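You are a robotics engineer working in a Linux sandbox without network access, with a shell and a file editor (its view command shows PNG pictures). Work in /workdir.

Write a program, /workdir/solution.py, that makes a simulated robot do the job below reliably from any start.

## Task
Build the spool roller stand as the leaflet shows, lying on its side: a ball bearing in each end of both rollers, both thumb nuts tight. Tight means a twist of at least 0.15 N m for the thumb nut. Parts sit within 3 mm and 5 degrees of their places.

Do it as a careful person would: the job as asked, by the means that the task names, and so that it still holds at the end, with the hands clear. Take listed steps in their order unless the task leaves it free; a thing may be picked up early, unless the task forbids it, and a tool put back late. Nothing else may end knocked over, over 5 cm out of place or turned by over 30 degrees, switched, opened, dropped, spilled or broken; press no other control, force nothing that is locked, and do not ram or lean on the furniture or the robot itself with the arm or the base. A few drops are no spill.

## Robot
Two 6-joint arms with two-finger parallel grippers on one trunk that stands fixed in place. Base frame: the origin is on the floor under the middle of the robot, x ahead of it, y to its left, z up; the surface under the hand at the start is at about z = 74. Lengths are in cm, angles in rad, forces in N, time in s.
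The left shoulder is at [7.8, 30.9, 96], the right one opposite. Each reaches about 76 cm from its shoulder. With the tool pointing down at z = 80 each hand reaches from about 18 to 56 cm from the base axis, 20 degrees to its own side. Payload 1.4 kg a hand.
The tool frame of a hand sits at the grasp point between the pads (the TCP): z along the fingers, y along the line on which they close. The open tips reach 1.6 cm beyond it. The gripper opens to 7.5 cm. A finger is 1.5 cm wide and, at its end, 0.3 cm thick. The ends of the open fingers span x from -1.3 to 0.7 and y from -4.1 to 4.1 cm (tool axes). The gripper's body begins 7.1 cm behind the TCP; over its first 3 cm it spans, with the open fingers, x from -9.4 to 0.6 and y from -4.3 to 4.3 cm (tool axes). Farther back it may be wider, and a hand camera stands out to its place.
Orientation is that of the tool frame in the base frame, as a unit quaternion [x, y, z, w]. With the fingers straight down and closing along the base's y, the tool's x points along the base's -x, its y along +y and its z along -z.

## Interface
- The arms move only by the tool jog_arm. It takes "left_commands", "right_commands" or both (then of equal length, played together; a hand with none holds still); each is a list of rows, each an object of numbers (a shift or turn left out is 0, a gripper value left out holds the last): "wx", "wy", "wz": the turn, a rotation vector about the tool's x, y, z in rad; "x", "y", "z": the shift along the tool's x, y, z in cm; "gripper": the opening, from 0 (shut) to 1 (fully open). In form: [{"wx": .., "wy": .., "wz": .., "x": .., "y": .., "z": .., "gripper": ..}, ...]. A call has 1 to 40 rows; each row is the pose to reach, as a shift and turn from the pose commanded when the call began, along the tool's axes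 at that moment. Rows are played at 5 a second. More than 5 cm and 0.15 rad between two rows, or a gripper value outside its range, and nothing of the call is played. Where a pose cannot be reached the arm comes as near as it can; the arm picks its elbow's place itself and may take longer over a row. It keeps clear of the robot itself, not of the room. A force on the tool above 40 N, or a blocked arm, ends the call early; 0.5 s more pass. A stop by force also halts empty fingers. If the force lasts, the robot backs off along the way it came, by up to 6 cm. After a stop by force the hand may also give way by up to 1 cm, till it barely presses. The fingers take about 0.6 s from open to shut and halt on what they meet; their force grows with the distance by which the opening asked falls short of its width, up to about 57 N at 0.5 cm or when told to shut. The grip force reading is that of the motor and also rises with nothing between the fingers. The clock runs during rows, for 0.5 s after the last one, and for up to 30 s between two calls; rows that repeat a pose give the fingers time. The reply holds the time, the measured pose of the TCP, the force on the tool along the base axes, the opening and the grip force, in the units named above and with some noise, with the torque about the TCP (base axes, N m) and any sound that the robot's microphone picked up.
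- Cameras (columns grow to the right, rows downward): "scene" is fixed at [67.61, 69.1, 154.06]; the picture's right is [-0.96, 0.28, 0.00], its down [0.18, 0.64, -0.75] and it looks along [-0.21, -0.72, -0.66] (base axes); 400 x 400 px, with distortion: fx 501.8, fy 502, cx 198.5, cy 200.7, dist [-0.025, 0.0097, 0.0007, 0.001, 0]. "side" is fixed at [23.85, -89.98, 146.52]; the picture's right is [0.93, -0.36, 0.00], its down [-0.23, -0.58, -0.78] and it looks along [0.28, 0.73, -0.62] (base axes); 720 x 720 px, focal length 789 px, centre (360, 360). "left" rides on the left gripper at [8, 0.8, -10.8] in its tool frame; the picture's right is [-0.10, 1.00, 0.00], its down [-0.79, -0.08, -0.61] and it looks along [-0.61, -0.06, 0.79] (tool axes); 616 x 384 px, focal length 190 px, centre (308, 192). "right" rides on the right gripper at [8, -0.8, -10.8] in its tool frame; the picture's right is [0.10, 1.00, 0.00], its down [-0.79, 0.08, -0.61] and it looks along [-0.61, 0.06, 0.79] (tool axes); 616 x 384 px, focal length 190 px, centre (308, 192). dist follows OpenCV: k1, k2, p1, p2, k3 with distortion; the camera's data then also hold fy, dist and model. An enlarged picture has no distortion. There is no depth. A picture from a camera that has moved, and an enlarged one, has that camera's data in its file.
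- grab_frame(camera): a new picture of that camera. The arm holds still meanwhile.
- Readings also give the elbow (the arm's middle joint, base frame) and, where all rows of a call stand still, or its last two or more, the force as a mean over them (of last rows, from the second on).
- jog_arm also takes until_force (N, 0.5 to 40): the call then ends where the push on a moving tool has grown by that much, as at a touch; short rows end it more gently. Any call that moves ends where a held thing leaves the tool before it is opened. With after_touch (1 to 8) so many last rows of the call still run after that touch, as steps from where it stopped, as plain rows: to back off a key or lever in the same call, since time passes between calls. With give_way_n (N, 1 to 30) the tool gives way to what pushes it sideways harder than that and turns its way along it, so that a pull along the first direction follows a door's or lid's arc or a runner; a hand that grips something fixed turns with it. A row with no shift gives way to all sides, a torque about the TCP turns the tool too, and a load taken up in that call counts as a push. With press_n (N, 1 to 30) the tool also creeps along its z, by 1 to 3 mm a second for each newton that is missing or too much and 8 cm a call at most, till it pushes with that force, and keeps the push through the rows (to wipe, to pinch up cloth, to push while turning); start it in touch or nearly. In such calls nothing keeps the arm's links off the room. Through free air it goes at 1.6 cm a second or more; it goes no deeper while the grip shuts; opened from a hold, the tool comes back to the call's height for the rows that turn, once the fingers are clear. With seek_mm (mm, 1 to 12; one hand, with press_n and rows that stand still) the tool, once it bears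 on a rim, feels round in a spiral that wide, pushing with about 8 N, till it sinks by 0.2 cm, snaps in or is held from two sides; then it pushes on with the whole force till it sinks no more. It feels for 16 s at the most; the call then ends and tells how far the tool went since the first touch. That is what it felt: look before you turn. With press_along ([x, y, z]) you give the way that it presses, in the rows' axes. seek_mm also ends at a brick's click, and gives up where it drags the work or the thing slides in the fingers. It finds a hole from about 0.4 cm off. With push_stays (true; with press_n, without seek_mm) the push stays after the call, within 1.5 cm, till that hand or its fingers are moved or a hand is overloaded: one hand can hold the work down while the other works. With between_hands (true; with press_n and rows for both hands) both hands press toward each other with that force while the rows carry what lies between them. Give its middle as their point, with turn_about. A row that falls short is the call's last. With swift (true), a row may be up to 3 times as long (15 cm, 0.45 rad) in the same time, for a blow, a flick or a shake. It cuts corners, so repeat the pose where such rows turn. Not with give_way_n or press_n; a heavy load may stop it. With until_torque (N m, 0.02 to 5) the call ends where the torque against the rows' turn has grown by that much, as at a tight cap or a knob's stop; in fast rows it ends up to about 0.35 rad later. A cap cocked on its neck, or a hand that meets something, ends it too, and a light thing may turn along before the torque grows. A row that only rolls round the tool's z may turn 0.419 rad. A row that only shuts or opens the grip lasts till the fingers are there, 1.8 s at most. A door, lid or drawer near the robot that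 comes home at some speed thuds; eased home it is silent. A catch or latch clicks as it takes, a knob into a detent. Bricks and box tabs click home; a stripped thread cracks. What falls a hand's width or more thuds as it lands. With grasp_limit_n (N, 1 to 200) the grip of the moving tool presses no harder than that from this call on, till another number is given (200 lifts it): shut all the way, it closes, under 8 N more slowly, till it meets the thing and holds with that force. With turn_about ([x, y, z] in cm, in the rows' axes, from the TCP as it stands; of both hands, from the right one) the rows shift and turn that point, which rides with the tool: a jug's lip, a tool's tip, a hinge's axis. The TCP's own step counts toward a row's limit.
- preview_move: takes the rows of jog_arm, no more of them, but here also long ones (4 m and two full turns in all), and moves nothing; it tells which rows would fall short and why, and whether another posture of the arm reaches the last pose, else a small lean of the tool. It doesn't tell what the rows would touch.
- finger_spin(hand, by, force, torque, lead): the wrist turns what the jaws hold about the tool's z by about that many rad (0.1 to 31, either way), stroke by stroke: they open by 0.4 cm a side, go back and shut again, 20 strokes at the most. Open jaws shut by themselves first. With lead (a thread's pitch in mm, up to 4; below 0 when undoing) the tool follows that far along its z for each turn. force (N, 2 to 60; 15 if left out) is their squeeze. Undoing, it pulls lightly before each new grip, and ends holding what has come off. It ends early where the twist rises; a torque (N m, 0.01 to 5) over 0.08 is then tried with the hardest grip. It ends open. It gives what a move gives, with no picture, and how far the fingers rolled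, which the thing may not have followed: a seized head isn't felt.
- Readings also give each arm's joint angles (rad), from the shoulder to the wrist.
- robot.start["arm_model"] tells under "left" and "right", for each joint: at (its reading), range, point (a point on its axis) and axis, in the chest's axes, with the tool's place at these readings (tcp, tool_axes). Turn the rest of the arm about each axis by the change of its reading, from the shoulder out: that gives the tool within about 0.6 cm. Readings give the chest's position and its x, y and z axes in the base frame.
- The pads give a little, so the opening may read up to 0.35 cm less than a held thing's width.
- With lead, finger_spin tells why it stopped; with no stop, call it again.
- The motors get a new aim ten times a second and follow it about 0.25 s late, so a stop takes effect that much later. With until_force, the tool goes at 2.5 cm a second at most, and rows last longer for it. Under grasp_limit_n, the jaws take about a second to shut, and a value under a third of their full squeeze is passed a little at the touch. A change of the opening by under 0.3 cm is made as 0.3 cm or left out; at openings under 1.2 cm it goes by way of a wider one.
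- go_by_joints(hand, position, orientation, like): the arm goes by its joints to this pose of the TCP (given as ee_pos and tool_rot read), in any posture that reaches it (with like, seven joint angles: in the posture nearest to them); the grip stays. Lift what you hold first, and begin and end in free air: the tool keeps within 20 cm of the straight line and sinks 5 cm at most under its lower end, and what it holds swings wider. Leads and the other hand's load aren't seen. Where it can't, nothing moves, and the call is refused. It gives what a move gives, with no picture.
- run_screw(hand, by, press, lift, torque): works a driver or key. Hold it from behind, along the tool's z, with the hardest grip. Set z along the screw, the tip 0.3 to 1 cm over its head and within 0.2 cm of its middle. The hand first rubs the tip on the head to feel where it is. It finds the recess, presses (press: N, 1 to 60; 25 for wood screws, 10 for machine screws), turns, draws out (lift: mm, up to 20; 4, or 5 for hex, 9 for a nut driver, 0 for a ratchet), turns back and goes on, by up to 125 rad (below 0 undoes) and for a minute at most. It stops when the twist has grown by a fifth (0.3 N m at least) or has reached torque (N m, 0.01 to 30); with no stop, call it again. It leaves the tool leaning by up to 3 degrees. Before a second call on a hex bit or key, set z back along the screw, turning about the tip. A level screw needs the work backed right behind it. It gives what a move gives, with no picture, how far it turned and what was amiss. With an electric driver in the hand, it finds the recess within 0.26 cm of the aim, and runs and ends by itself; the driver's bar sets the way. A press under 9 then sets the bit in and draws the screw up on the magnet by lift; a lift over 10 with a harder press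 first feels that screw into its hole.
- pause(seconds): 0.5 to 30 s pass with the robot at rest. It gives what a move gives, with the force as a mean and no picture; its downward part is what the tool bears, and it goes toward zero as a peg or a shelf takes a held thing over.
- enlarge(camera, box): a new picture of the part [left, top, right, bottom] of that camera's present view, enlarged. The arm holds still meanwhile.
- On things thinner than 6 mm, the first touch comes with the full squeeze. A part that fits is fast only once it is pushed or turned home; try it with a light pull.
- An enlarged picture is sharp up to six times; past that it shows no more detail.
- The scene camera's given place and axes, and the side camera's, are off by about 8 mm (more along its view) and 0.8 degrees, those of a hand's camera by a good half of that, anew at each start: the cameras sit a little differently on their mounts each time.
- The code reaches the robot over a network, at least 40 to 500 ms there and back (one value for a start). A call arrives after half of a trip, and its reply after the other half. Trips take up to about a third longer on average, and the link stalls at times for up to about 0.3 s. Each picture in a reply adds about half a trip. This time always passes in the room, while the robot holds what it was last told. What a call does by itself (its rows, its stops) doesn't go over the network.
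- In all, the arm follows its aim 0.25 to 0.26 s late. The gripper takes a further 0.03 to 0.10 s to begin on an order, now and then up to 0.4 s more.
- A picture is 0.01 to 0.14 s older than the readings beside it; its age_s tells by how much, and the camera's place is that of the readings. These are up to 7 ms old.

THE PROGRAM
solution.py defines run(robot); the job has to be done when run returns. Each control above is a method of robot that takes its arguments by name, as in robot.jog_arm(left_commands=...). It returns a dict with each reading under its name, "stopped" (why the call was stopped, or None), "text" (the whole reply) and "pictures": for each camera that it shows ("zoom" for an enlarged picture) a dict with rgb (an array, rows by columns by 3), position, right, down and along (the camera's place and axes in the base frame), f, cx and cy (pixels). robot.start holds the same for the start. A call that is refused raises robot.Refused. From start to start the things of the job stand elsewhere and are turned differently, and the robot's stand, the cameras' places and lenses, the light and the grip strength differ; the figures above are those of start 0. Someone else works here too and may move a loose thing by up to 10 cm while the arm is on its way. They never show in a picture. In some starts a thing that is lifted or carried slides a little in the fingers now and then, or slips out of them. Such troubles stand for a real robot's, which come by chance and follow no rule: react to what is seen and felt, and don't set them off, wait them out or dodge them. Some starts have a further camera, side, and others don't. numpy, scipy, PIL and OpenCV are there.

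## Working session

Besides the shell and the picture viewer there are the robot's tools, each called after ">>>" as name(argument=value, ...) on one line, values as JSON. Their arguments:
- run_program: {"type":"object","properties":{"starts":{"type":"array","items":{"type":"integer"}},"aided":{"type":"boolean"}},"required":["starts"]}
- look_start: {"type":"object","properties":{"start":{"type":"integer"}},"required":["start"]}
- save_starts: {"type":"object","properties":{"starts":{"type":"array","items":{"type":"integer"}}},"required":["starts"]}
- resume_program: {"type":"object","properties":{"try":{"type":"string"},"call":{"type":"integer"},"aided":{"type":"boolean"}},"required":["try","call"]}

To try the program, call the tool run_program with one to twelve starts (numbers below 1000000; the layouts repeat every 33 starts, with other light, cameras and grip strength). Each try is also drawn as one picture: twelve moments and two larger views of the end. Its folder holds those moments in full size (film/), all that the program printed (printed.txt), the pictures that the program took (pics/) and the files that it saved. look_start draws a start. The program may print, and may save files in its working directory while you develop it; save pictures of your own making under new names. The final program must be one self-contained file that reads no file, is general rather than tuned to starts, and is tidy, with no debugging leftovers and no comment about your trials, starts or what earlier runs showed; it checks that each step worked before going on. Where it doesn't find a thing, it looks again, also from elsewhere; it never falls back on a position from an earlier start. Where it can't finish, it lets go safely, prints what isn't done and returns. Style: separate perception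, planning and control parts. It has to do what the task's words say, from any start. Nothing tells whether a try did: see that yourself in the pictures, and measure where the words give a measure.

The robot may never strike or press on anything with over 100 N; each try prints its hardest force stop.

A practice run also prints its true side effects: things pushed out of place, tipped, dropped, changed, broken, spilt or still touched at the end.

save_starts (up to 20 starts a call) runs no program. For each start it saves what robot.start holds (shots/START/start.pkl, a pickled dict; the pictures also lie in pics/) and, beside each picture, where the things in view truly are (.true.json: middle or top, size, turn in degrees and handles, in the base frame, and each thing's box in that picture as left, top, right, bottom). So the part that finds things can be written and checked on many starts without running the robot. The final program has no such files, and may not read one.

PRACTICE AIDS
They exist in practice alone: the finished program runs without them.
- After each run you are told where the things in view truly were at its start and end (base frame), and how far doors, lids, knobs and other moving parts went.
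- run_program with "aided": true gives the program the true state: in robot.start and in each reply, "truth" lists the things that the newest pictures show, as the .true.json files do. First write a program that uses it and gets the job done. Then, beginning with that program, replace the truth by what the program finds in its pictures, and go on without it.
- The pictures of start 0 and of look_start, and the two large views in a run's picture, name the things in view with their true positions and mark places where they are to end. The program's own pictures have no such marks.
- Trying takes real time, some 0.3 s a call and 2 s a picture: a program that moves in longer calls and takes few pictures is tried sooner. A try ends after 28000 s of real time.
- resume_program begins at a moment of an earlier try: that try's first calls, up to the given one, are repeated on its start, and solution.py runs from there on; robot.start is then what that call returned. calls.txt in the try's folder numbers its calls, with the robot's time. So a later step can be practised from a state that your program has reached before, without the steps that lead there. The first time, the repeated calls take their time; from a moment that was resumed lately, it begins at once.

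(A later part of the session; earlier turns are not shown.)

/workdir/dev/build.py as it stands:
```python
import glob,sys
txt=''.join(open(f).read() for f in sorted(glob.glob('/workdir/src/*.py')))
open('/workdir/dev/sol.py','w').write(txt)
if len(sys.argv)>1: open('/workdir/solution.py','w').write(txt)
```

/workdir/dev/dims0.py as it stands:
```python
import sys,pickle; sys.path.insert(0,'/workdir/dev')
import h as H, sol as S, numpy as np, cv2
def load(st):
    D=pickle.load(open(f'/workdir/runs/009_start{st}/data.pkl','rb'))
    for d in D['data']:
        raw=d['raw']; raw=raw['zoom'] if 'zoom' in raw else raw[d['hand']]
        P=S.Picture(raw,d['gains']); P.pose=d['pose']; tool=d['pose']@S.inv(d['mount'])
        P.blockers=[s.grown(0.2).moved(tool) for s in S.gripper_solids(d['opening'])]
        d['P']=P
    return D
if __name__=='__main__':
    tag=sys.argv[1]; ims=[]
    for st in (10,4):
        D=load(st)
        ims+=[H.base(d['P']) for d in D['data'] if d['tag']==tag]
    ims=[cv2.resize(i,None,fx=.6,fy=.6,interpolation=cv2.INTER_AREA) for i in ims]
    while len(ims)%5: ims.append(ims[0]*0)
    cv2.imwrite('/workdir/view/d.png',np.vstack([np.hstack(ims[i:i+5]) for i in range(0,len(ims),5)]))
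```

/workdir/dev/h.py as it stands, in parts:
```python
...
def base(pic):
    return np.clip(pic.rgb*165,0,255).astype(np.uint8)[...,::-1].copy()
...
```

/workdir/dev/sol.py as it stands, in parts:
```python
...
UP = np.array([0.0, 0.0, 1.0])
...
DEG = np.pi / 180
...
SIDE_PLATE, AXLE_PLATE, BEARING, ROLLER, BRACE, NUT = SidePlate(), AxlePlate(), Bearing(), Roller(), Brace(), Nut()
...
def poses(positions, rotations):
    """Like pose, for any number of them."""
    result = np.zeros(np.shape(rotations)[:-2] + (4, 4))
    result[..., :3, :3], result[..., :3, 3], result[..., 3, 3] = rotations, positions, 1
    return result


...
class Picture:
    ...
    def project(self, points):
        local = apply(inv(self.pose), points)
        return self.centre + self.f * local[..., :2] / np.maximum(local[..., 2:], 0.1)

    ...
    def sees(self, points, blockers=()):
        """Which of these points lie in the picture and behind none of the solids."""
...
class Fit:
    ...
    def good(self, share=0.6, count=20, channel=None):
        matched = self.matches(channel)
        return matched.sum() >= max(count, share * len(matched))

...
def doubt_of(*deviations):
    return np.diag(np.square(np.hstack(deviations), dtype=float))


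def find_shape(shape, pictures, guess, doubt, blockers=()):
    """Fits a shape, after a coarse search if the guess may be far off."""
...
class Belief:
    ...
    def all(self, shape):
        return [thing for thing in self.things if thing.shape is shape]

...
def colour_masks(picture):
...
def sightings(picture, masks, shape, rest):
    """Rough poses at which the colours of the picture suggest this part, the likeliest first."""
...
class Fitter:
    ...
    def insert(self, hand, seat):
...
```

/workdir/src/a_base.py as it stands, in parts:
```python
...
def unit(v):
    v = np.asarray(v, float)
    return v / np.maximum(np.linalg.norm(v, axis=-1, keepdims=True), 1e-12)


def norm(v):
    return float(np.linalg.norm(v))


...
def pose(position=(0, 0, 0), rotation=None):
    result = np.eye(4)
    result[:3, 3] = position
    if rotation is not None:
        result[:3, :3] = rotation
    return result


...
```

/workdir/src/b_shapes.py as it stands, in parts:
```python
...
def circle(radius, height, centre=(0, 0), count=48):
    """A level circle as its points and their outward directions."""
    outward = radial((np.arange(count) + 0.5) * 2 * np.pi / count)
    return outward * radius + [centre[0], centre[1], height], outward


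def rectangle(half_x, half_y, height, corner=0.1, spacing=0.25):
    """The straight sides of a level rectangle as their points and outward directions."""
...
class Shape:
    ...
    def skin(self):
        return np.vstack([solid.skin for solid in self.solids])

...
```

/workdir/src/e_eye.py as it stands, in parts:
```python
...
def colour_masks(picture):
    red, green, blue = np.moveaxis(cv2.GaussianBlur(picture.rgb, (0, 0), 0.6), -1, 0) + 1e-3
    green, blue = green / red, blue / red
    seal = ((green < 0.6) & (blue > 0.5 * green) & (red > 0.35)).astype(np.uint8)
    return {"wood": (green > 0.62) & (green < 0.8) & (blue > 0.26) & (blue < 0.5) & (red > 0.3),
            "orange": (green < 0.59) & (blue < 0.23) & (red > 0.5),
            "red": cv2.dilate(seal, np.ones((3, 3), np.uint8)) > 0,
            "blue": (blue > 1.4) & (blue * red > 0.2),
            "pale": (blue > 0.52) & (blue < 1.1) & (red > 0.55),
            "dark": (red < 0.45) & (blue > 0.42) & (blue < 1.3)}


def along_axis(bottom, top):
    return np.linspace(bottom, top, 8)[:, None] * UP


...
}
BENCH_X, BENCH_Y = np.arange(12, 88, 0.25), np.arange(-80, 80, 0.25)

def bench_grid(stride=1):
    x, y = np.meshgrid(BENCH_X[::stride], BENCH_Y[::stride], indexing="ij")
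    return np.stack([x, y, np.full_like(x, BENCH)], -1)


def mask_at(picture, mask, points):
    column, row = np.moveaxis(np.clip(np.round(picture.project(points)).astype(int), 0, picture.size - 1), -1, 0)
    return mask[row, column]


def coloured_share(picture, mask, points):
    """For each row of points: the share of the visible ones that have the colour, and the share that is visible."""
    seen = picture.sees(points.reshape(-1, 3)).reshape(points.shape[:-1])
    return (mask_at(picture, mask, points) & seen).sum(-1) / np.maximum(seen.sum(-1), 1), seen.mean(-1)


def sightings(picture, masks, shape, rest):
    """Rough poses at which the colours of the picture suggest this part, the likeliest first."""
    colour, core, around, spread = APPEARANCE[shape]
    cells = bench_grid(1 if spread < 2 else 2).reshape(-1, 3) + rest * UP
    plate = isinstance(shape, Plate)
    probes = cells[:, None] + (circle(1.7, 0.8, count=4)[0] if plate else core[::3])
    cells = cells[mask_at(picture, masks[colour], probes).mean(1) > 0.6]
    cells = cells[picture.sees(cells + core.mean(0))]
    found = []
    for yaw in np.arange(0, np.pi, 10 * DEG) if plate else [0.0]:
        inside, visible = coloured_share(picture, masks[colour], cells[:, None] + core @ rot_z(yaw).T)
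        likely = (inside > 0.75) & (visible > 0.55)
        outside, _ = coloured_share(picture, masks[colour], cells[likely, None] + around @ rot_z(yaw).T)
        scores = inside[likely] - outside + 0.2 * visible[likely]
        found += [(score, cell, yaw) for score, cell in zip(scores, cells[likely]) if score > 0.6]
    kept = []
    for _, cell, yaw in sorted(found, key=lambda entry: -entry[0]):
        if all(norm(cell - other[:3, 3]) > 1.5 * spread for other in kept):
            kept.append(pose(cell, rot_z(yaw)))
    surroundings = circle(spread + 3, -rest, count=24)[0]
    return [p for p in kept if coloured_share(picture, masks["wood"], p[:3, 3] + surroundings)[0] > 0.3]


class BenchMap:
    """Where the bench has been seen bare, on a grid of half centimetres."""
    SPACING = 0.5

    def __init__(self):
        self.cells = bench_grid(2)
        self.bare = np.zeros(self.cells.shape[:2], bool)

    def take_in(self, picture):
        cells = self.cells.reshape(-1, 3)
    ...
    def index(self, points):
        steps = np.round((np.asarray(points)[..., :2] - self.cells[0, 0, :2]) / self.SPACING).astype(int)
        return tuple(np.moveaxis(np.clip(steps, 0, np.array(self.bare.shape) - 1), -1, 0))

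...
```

View /workdir/view/x.png

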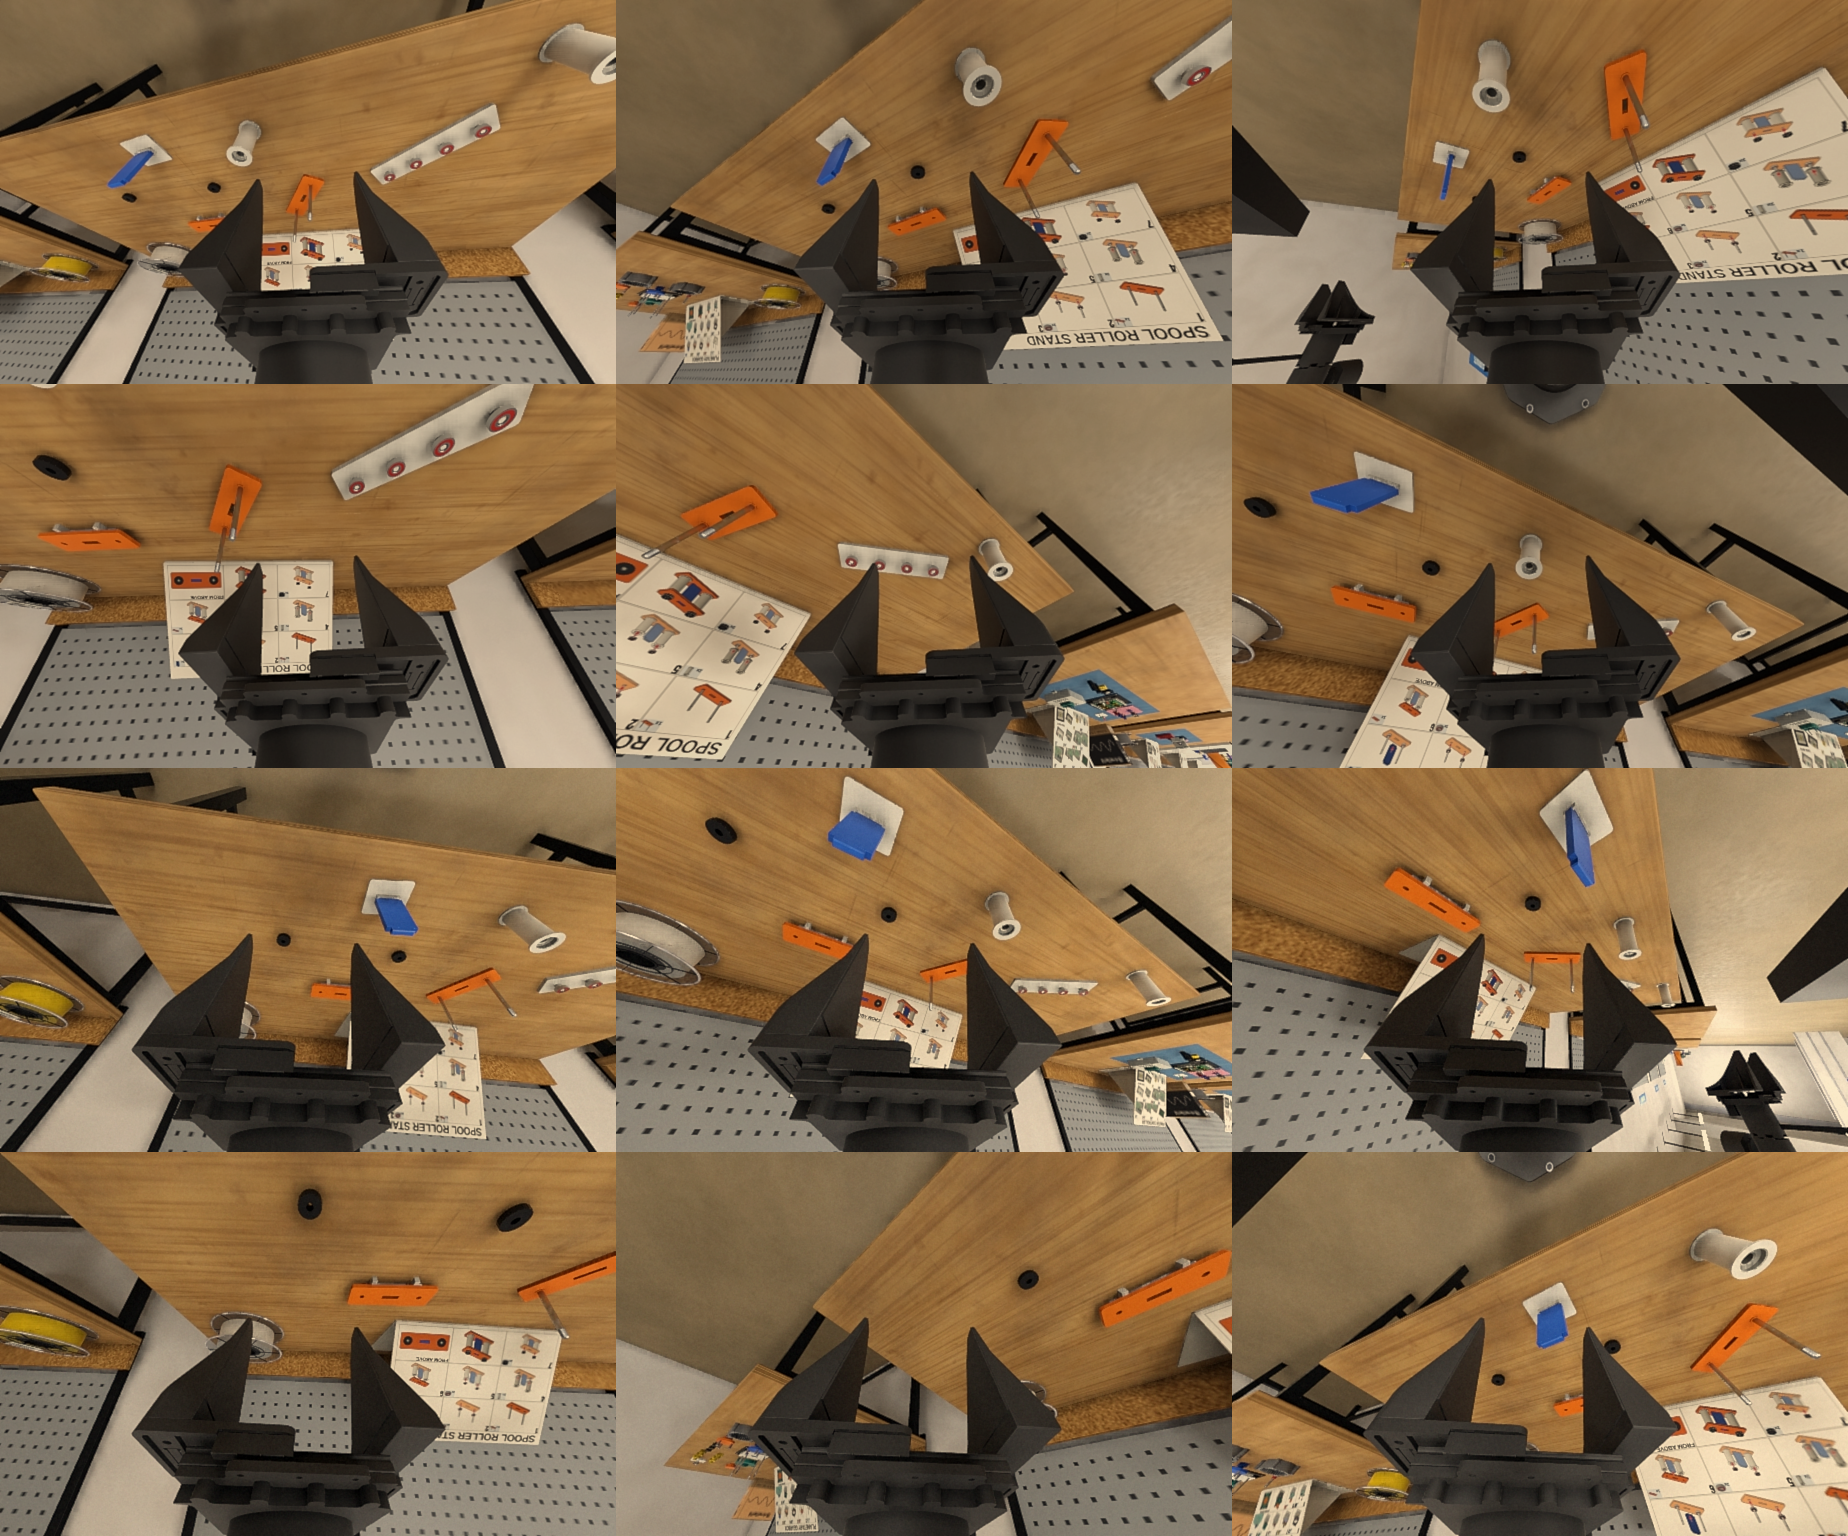

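```bash
cd /workdir && cat > dev/t9.py <<'EOF'
import sys,time,collections; sys.path.insert(0,'/workdir/dev')
import dims0,h as H,sol as S,cv2,numpy as np
S.find_shape=H._find
tot=collections.defaultdict(lambda:np.zeros(6,int)); ims=[]; cpu=collections.Counter()
for st in (0,4,8,10,11,21,23,28):
    D=dims0.load(st); truth=D['truth']
    for d in D['data']:
        if d['tag']!='wide': continue
        P=d['P']; t0=time.process_time(); masks=S.colour_masks(P); im=H.base(P); bad=0
        for shape in S.NEEDED:
            T=[np.r_[t['centre'][:2],t['foot_top_z'][0]] for t in truth if shape.name in t['name'] and t['name'] not in('brace holder',)]
            TT=[np.r_[t['centre'][:2],0] for t in truth if (shape.name in t['name'] or isinstance(shape,S.Plate) and t['name'].endswith('plate'))]
            vis=[p for p in T if P.sees(p+shape.skin()).mean()>0.9 and S.norm(p-P.pose[:3,3])<45]
            t0=time.process_time(); L=S.sightings(P,masks,shape,shape.rests[0]); cpu[shape.name]+=time.process_time()-t0
            tot[shape.name][0]+=len(vis); tot[shape.name][1]+=sum(any(S.norm(w[:2,3]-p[:2])<2.5 for w in L) for p in vis)
            for w in L:
                tp=any(S.norm(w[:2,3]-p[:2])<2.5 for p in T); near=any(S.norm(w[:2,3]-p[:2])<5 for p in TT)
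                t0=time.process_time()
                F=S.find_shape(shape,[P],w,S.doubt_of(1,1,.2,.01,.01,0.15 if isinstance(shape,S.Plate) else 2.0 if shape.symmetry else 1e-4)); cpu['fit']+=time.process_time()-t0
                g=F.good(0.55,10); tot[shape.name][2+(not tp)*2]+=1; tot[shape.name][3+(not tp)*2]+=g
                if not tp and not near:
                    bad+=g; cv2.putText(im,shape.name.split()[-1][:3],tuple(int(v) for v in P.project(w[:3,3])),0,.5,(0,0,255) if g else (255,0,0),2)
        if bad: ims.append(im)
print('visible found | tp tp_good | fp fp_good')
for k,v in tot.items(): print(k,v)
print(cpu,len(ims))
ims=ims[::max(1,len(ims)//12)][:12]; ims+=[ims[0]*0]*(12-len(ims))
cv2.imwrite('/workdir/view/x.png',np.vstack([np.hstack(ims[i:i+3]) for i in range(0,12,3)]))
EOF
python3 dev/t9.py
```

```text
visible found | tp tp_good | fp fp_good
axle plate [ 57  53  97  97 141 113]
side plate [ 47  46 109 109 130 103]
cross brace [40 38 67 66 88 73]
roller [  92   87  226  226 1439  140]
thumb nut [105 104 162 158 981 203]
bearing [171 123 158 154 541  12]
Counter({'fit': 360.66982609000047, 'roller': 81.27038881400013, 'axle plate': 56.64845313100014, 'side plate': 49.707895874999636, 'thumb nut': 37.85848985100006, 'bearing': 25.0662374230005, 'cross brace': 3.5575159509998993}) 109
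```

View /workdir/view/x.png

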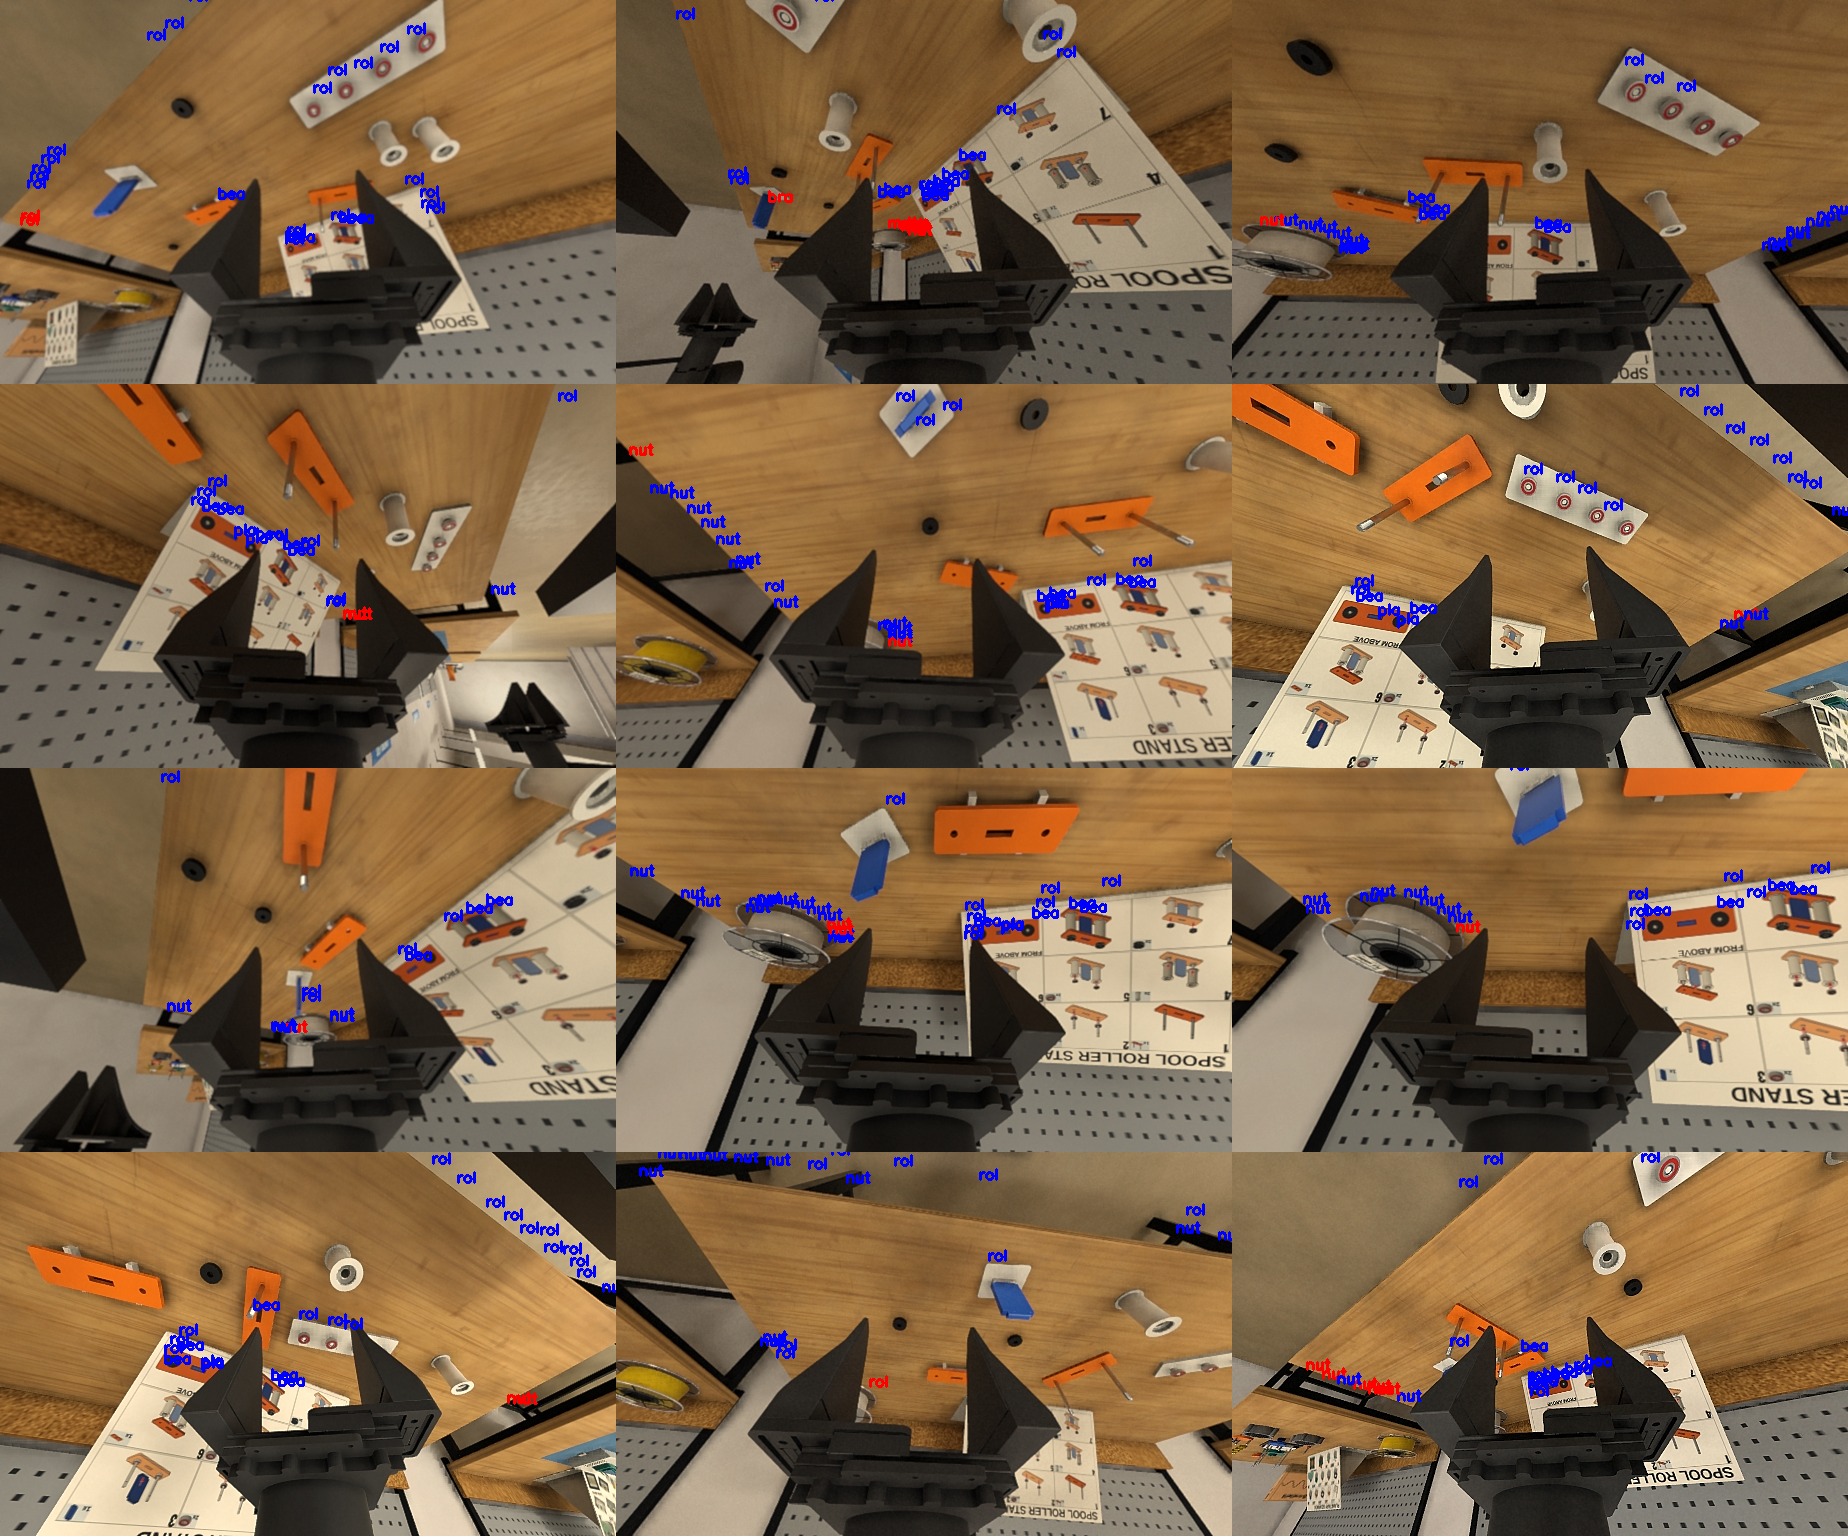

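```bash
cd /workdir && python3 - <<'EOF'
p='src/e_eye.py'; s=open(p).read()
s=s.replace('''    seal = ((green < 0.6) & (blue > 0.5 * green) & (red > 0.35)).astype(np.uint8)''','''    seal = ((green < 0.76) & (blue > 0.42 + 0.4 * (green - 0.7)) & (blue > 0.1 + 0.6 * green) & (red > 0.35)).astype(np.uint8)''')
old=s[s.index('def along_axis('):s.index('BENCH_X, BENCH_Y')]
new='''def along_axis(bottom, top, aside=0.0):
    return np.linspace(bottom, top, 6)[:, None] * UP + [0, aside, 0]


@dataclass
class Look:
    """How a part shows in a wide picture; the points of all but plates are laid out for an eye at +x."""
    colour: str
    core: np.ndarray              # points that have the colour
    beside: np.ndarray            # points that mostly have not
    ground: np.ndarray            # points on the bench around it
    bare: float                   # the share of them that has to be wood
    spread: float


PLATE_LOOK = Look("orange", rectangle(6.6, 1.7, 0.8, 0.1, 1.0)[0], rectangle(8.5, 3.7, 0.4, 0.1, 1.0)[0],
                  rectangle(9.5, 5.0, 0, 0.1, 2.0)[0], 0.45, 7.5)
LOOKS = {
    AXLE_PLATE: PLATE_LOOK,
    SIDE_PLATE: PLATE_LOOK,
    BRACE: Look("blue", along_axis(1.5, 8.5), circle(4.5, 5.0, count=12)[0], circle(6.5, 0, count=16)[0], 0.3, 3.5),
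    ROLLER: Look("pale", np.vstack([along_axis(0.5, 6, -0.9), along_axis(0.5, 6, 0.9), circle(1.6, 7.4, count=6)[0]]),
                 np.vstack([along_axis(0.5, 7.4, -2.7), along_axis(0.5, 7.4, 2.7), [(2.9, 0, 0), (-3.2, 0, 7.4)] * 2]),
                 circle(3.0, 0, count=16)[0], 0.4, 2.0),
    NUT: Look("dark", circle(0.9, 0.9, count=8)[0], circle(2.4, 0.6, count=12)[0], circle(2.8, 0, count=16)[0], 0.55, 1.5),
    BEARING: Look("red", circle(0.78, 0.7, count=10)[0], circle(1.7, 0.7, count=10)[0], circle(5.0, 0, count=16)[0], 0.3, 1.5),
}
'''
s=s.replace(old,new)
old=s[s.index('def sightings('):s.index('class BenchMap:')]
new='''def sightings(picture, masks, shape, rest):
    """Rough poses at which the colours of the picture suggest this part, the likeliest first."""
    look, plate = LOOKS[shape], isinstance(shape, Plate)
    mask = masks[look.colour]
    cells = bench_grid(1 if look.spread < 2 else 2).reshape(-1, 3) + rest * UP
    away = picture.pose[:3, 3] - cells
    cells = cells[(np.linalg.norm(away, axis=1) < 52) & (unit(away)[:, 2] > 0.5)]
    probes = cells[:, None] + (circle(1.7, 0.8, count=4)[0] if plate else look.core[::3])
    cells = cells[mask_at(picture, mask, probes).mean(1) > 0.6]
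    cells = cells[picture.sees(cells + look.core.mean(0))]
    away = picture.pose[:3, 3] - cells
    found = []
    for yaws in np.arange(0, np.pi, 10 * DEG)[:, None] if plate else [np.arctan2(away[:, 1], away[:, 0])]:
        if not len(cells):
            break
        turns = Rotation.from_rotvec(np.broadcast_to(yaws, len(cells))[:, None] * UP).as_matrix()
        inside, visible = coloured_share(picture, mask, cells[:, None] + look.core @ np.swapaxes(turns, 1, 2))
        likely = (inside > 0.75) & (visible > 0.55)
        places, turns = cells[likely], turns[likely]
        outside, _ = coloured_share(picture, mask, places[:, None] + look.beside @ np.swapaxes(turns, 1, 2))
        wood, _ = coloured_share(picture, masks["wood"], places[:, None] + look.ground @ np.swapaxes(turns, 1, 2) - rest * UP)
        scores = inside[likely] - outside + 0.2 * visible[likely]
        keep = (scores > 0.75) & (outside < 0.35) & (wood > look.bare)
        found += zip(scores[keep], poses(places[keep], turns[keep]))
    kept = []
    for _, where in sorted(found, key=lambda entry: -entry[0]):
        if all(norm(where[:3, 3] - other[:3, 3]) > 1.5 * look.spread for other in kept):
            kept.append(where)
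    return kept


'''
s=s.replace(old,new)
open(p,'w').write(s)
EOF
python3 dev/build.py; sed -i 's/S.norm(p-P.pose\[:3,3\])<45\]/S.norm(p-P.pose[:3,3])<45 and S.unit(P.pose[:3,3]-p)[2]>.55]/; s/        if bad: ims.append(im)/        if bad or miss: ims.append(im)/; s/bad=0/bad=miss=0/' dev/t9.py
python3 - <<'EOF'
p='/workdir/dev/t9.py'; s=open(p).read()
s=s.replace("            for w in L:\n","""            for p in vis:
                if not any(S.norm(w[:2,3]-p[:2])<2.5 for w in L): miss+=1; cv2.circle(im,tuple(int(v) for v in P.project(p)),12,(0,255,255),1)
            for w in L:\n""")
open(p,'w').write(s)
EOF
python3 dev/t9.py
```

```text
visible found | tp tp_good | fp fp_good
axle plate [45 45 84 84 83 81]
side plate [41 40 83 83 94 91]
cross brace [34 34 49 48 13 13]
roller [ 74  74 135 135 332  54]
thumb nut [ 90  89 123 120  25   4]
bearing [161 157 192 187  65   5]
Counter({'fit': 162.96530313099984, 'axle plate': 31.233218333999787, 'side plate': 27.605380434000047, 'roller': 19.242460278000088, 'thumb nut': 8.175408477000074, 'bearing': 7.114367319000049, 'cross brace': 1.3996239089997653}) 22
```

View /workdir/view/x.png

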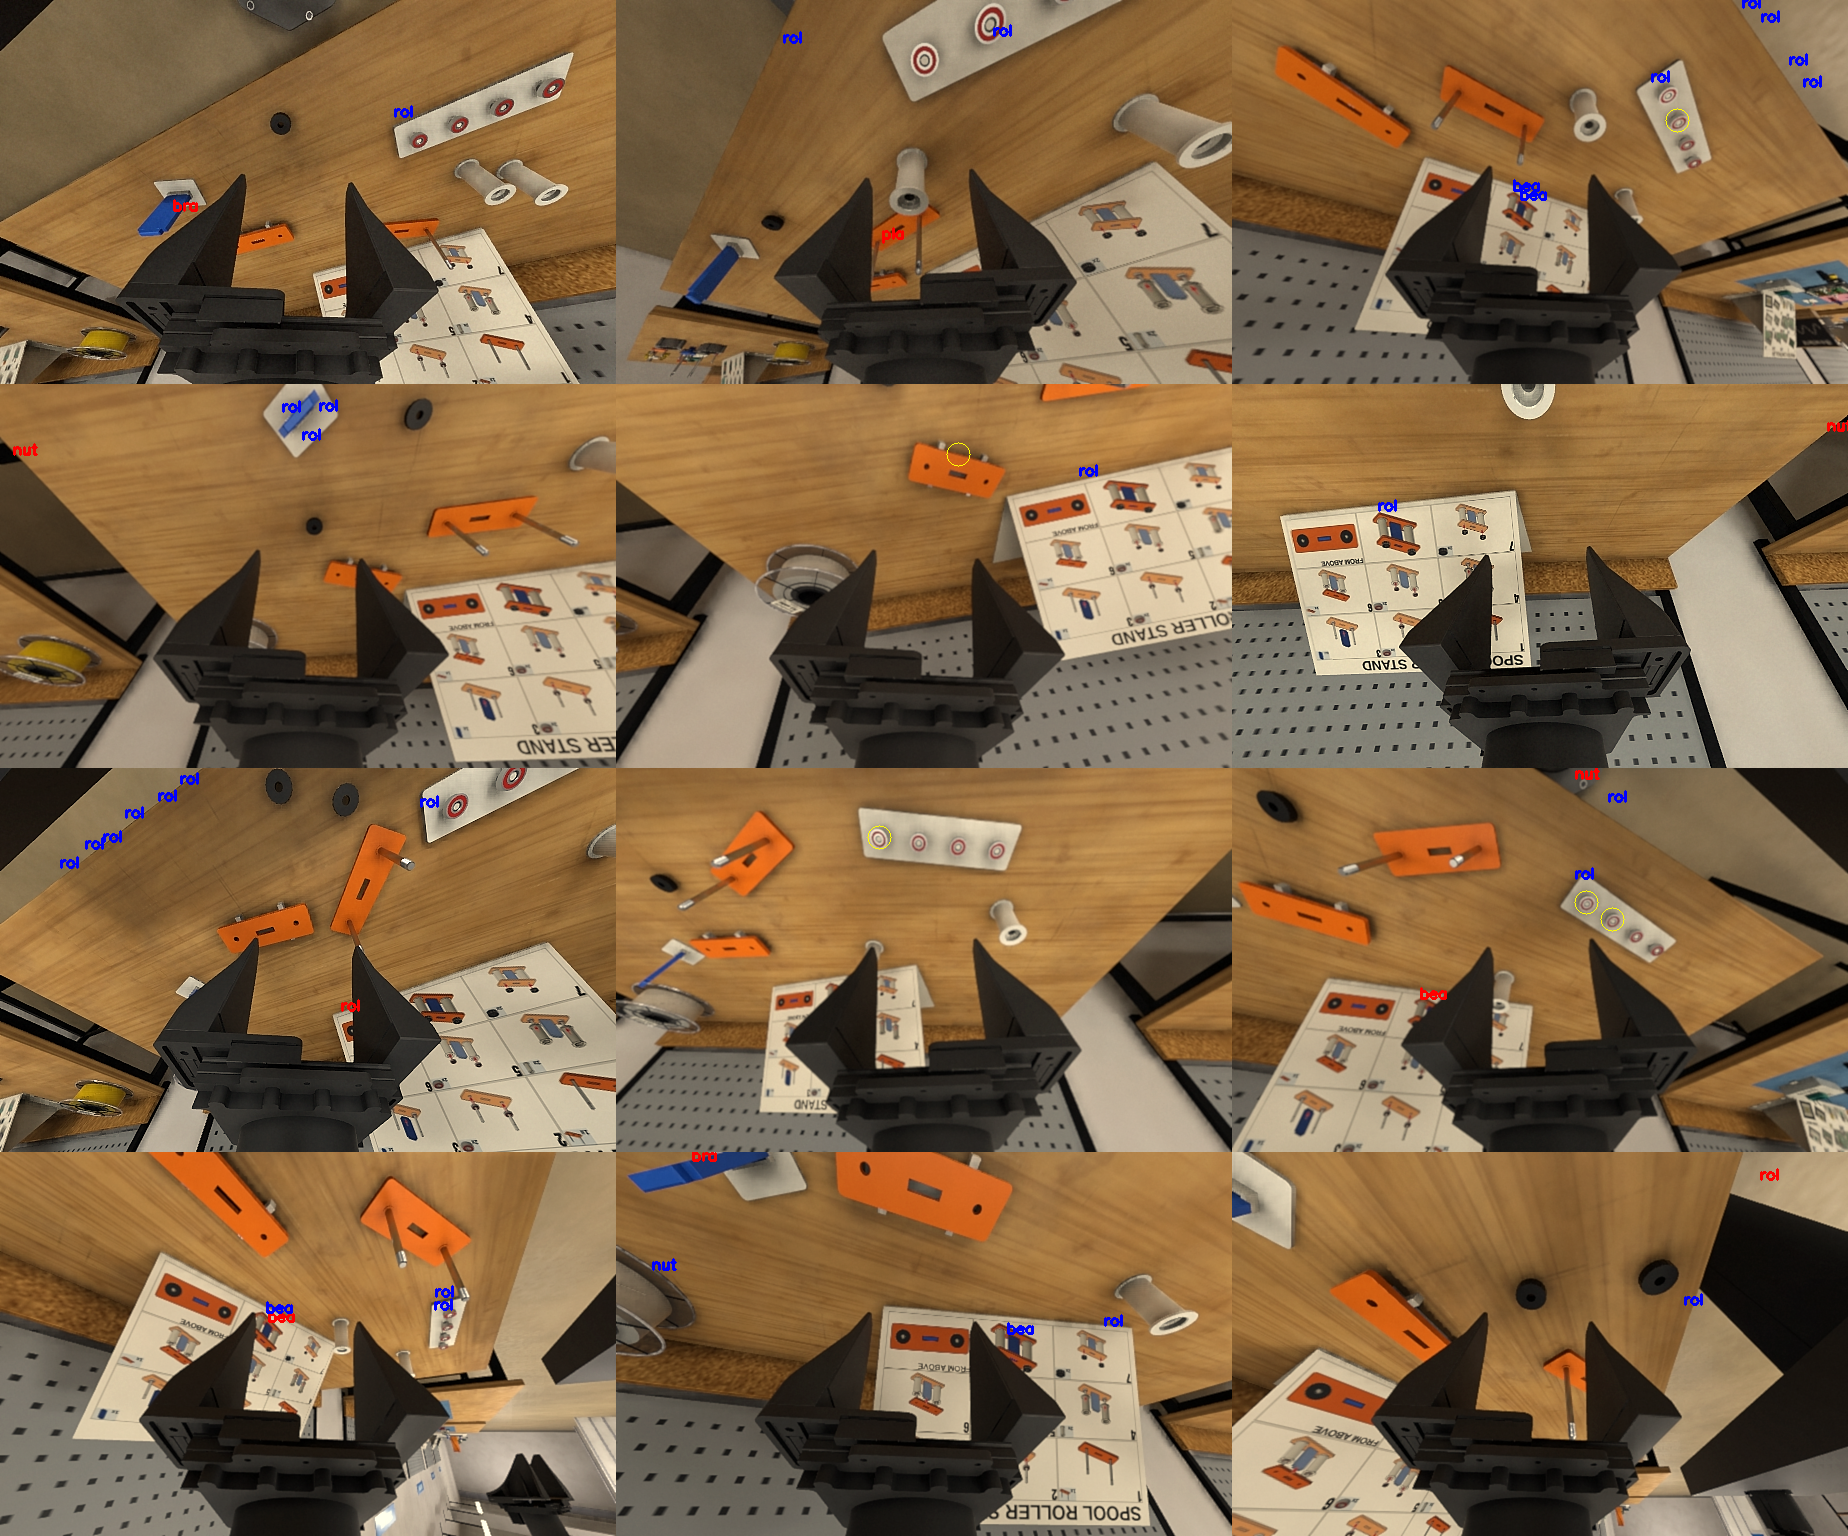

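```bash
cd /workdir && wc -l src/*.py dev/*.py
```

```text
   110 src/a_base.py
   359 src/b_shapes.py
    88 src/b_zchain.py
   257 src/c_vision.py
   151 src/d_belief.py
   222 src/e_eye.py
   281 src/f_plan.py
    72 src/g_arm.py
    94 src/h_job.py
   184 src/i_hands.py
     4 dev/build.py
    18 dev/dims0.py
    62 dev/dims1.py
     9 dev/dims2.py
    48 dev/ex.py
     9 dev/fric.py
   111 dev/h.py
    36 dev/kin.py
    24 dev/lay.py
    19 dev/mont.py
    12 dev/montage.py
  1818 dev/sol.py
    21 dev/t1.py
    17 dev/t2.py
    52 dev/t3.py
    35 dev/t4.py
    60 dev/t5.py
    19 dev/t6.py
    11 dev/t7.py
    15 dev/t8.py
    30 dev/t9.py
    42 dev/viz.py
  4290 total
```

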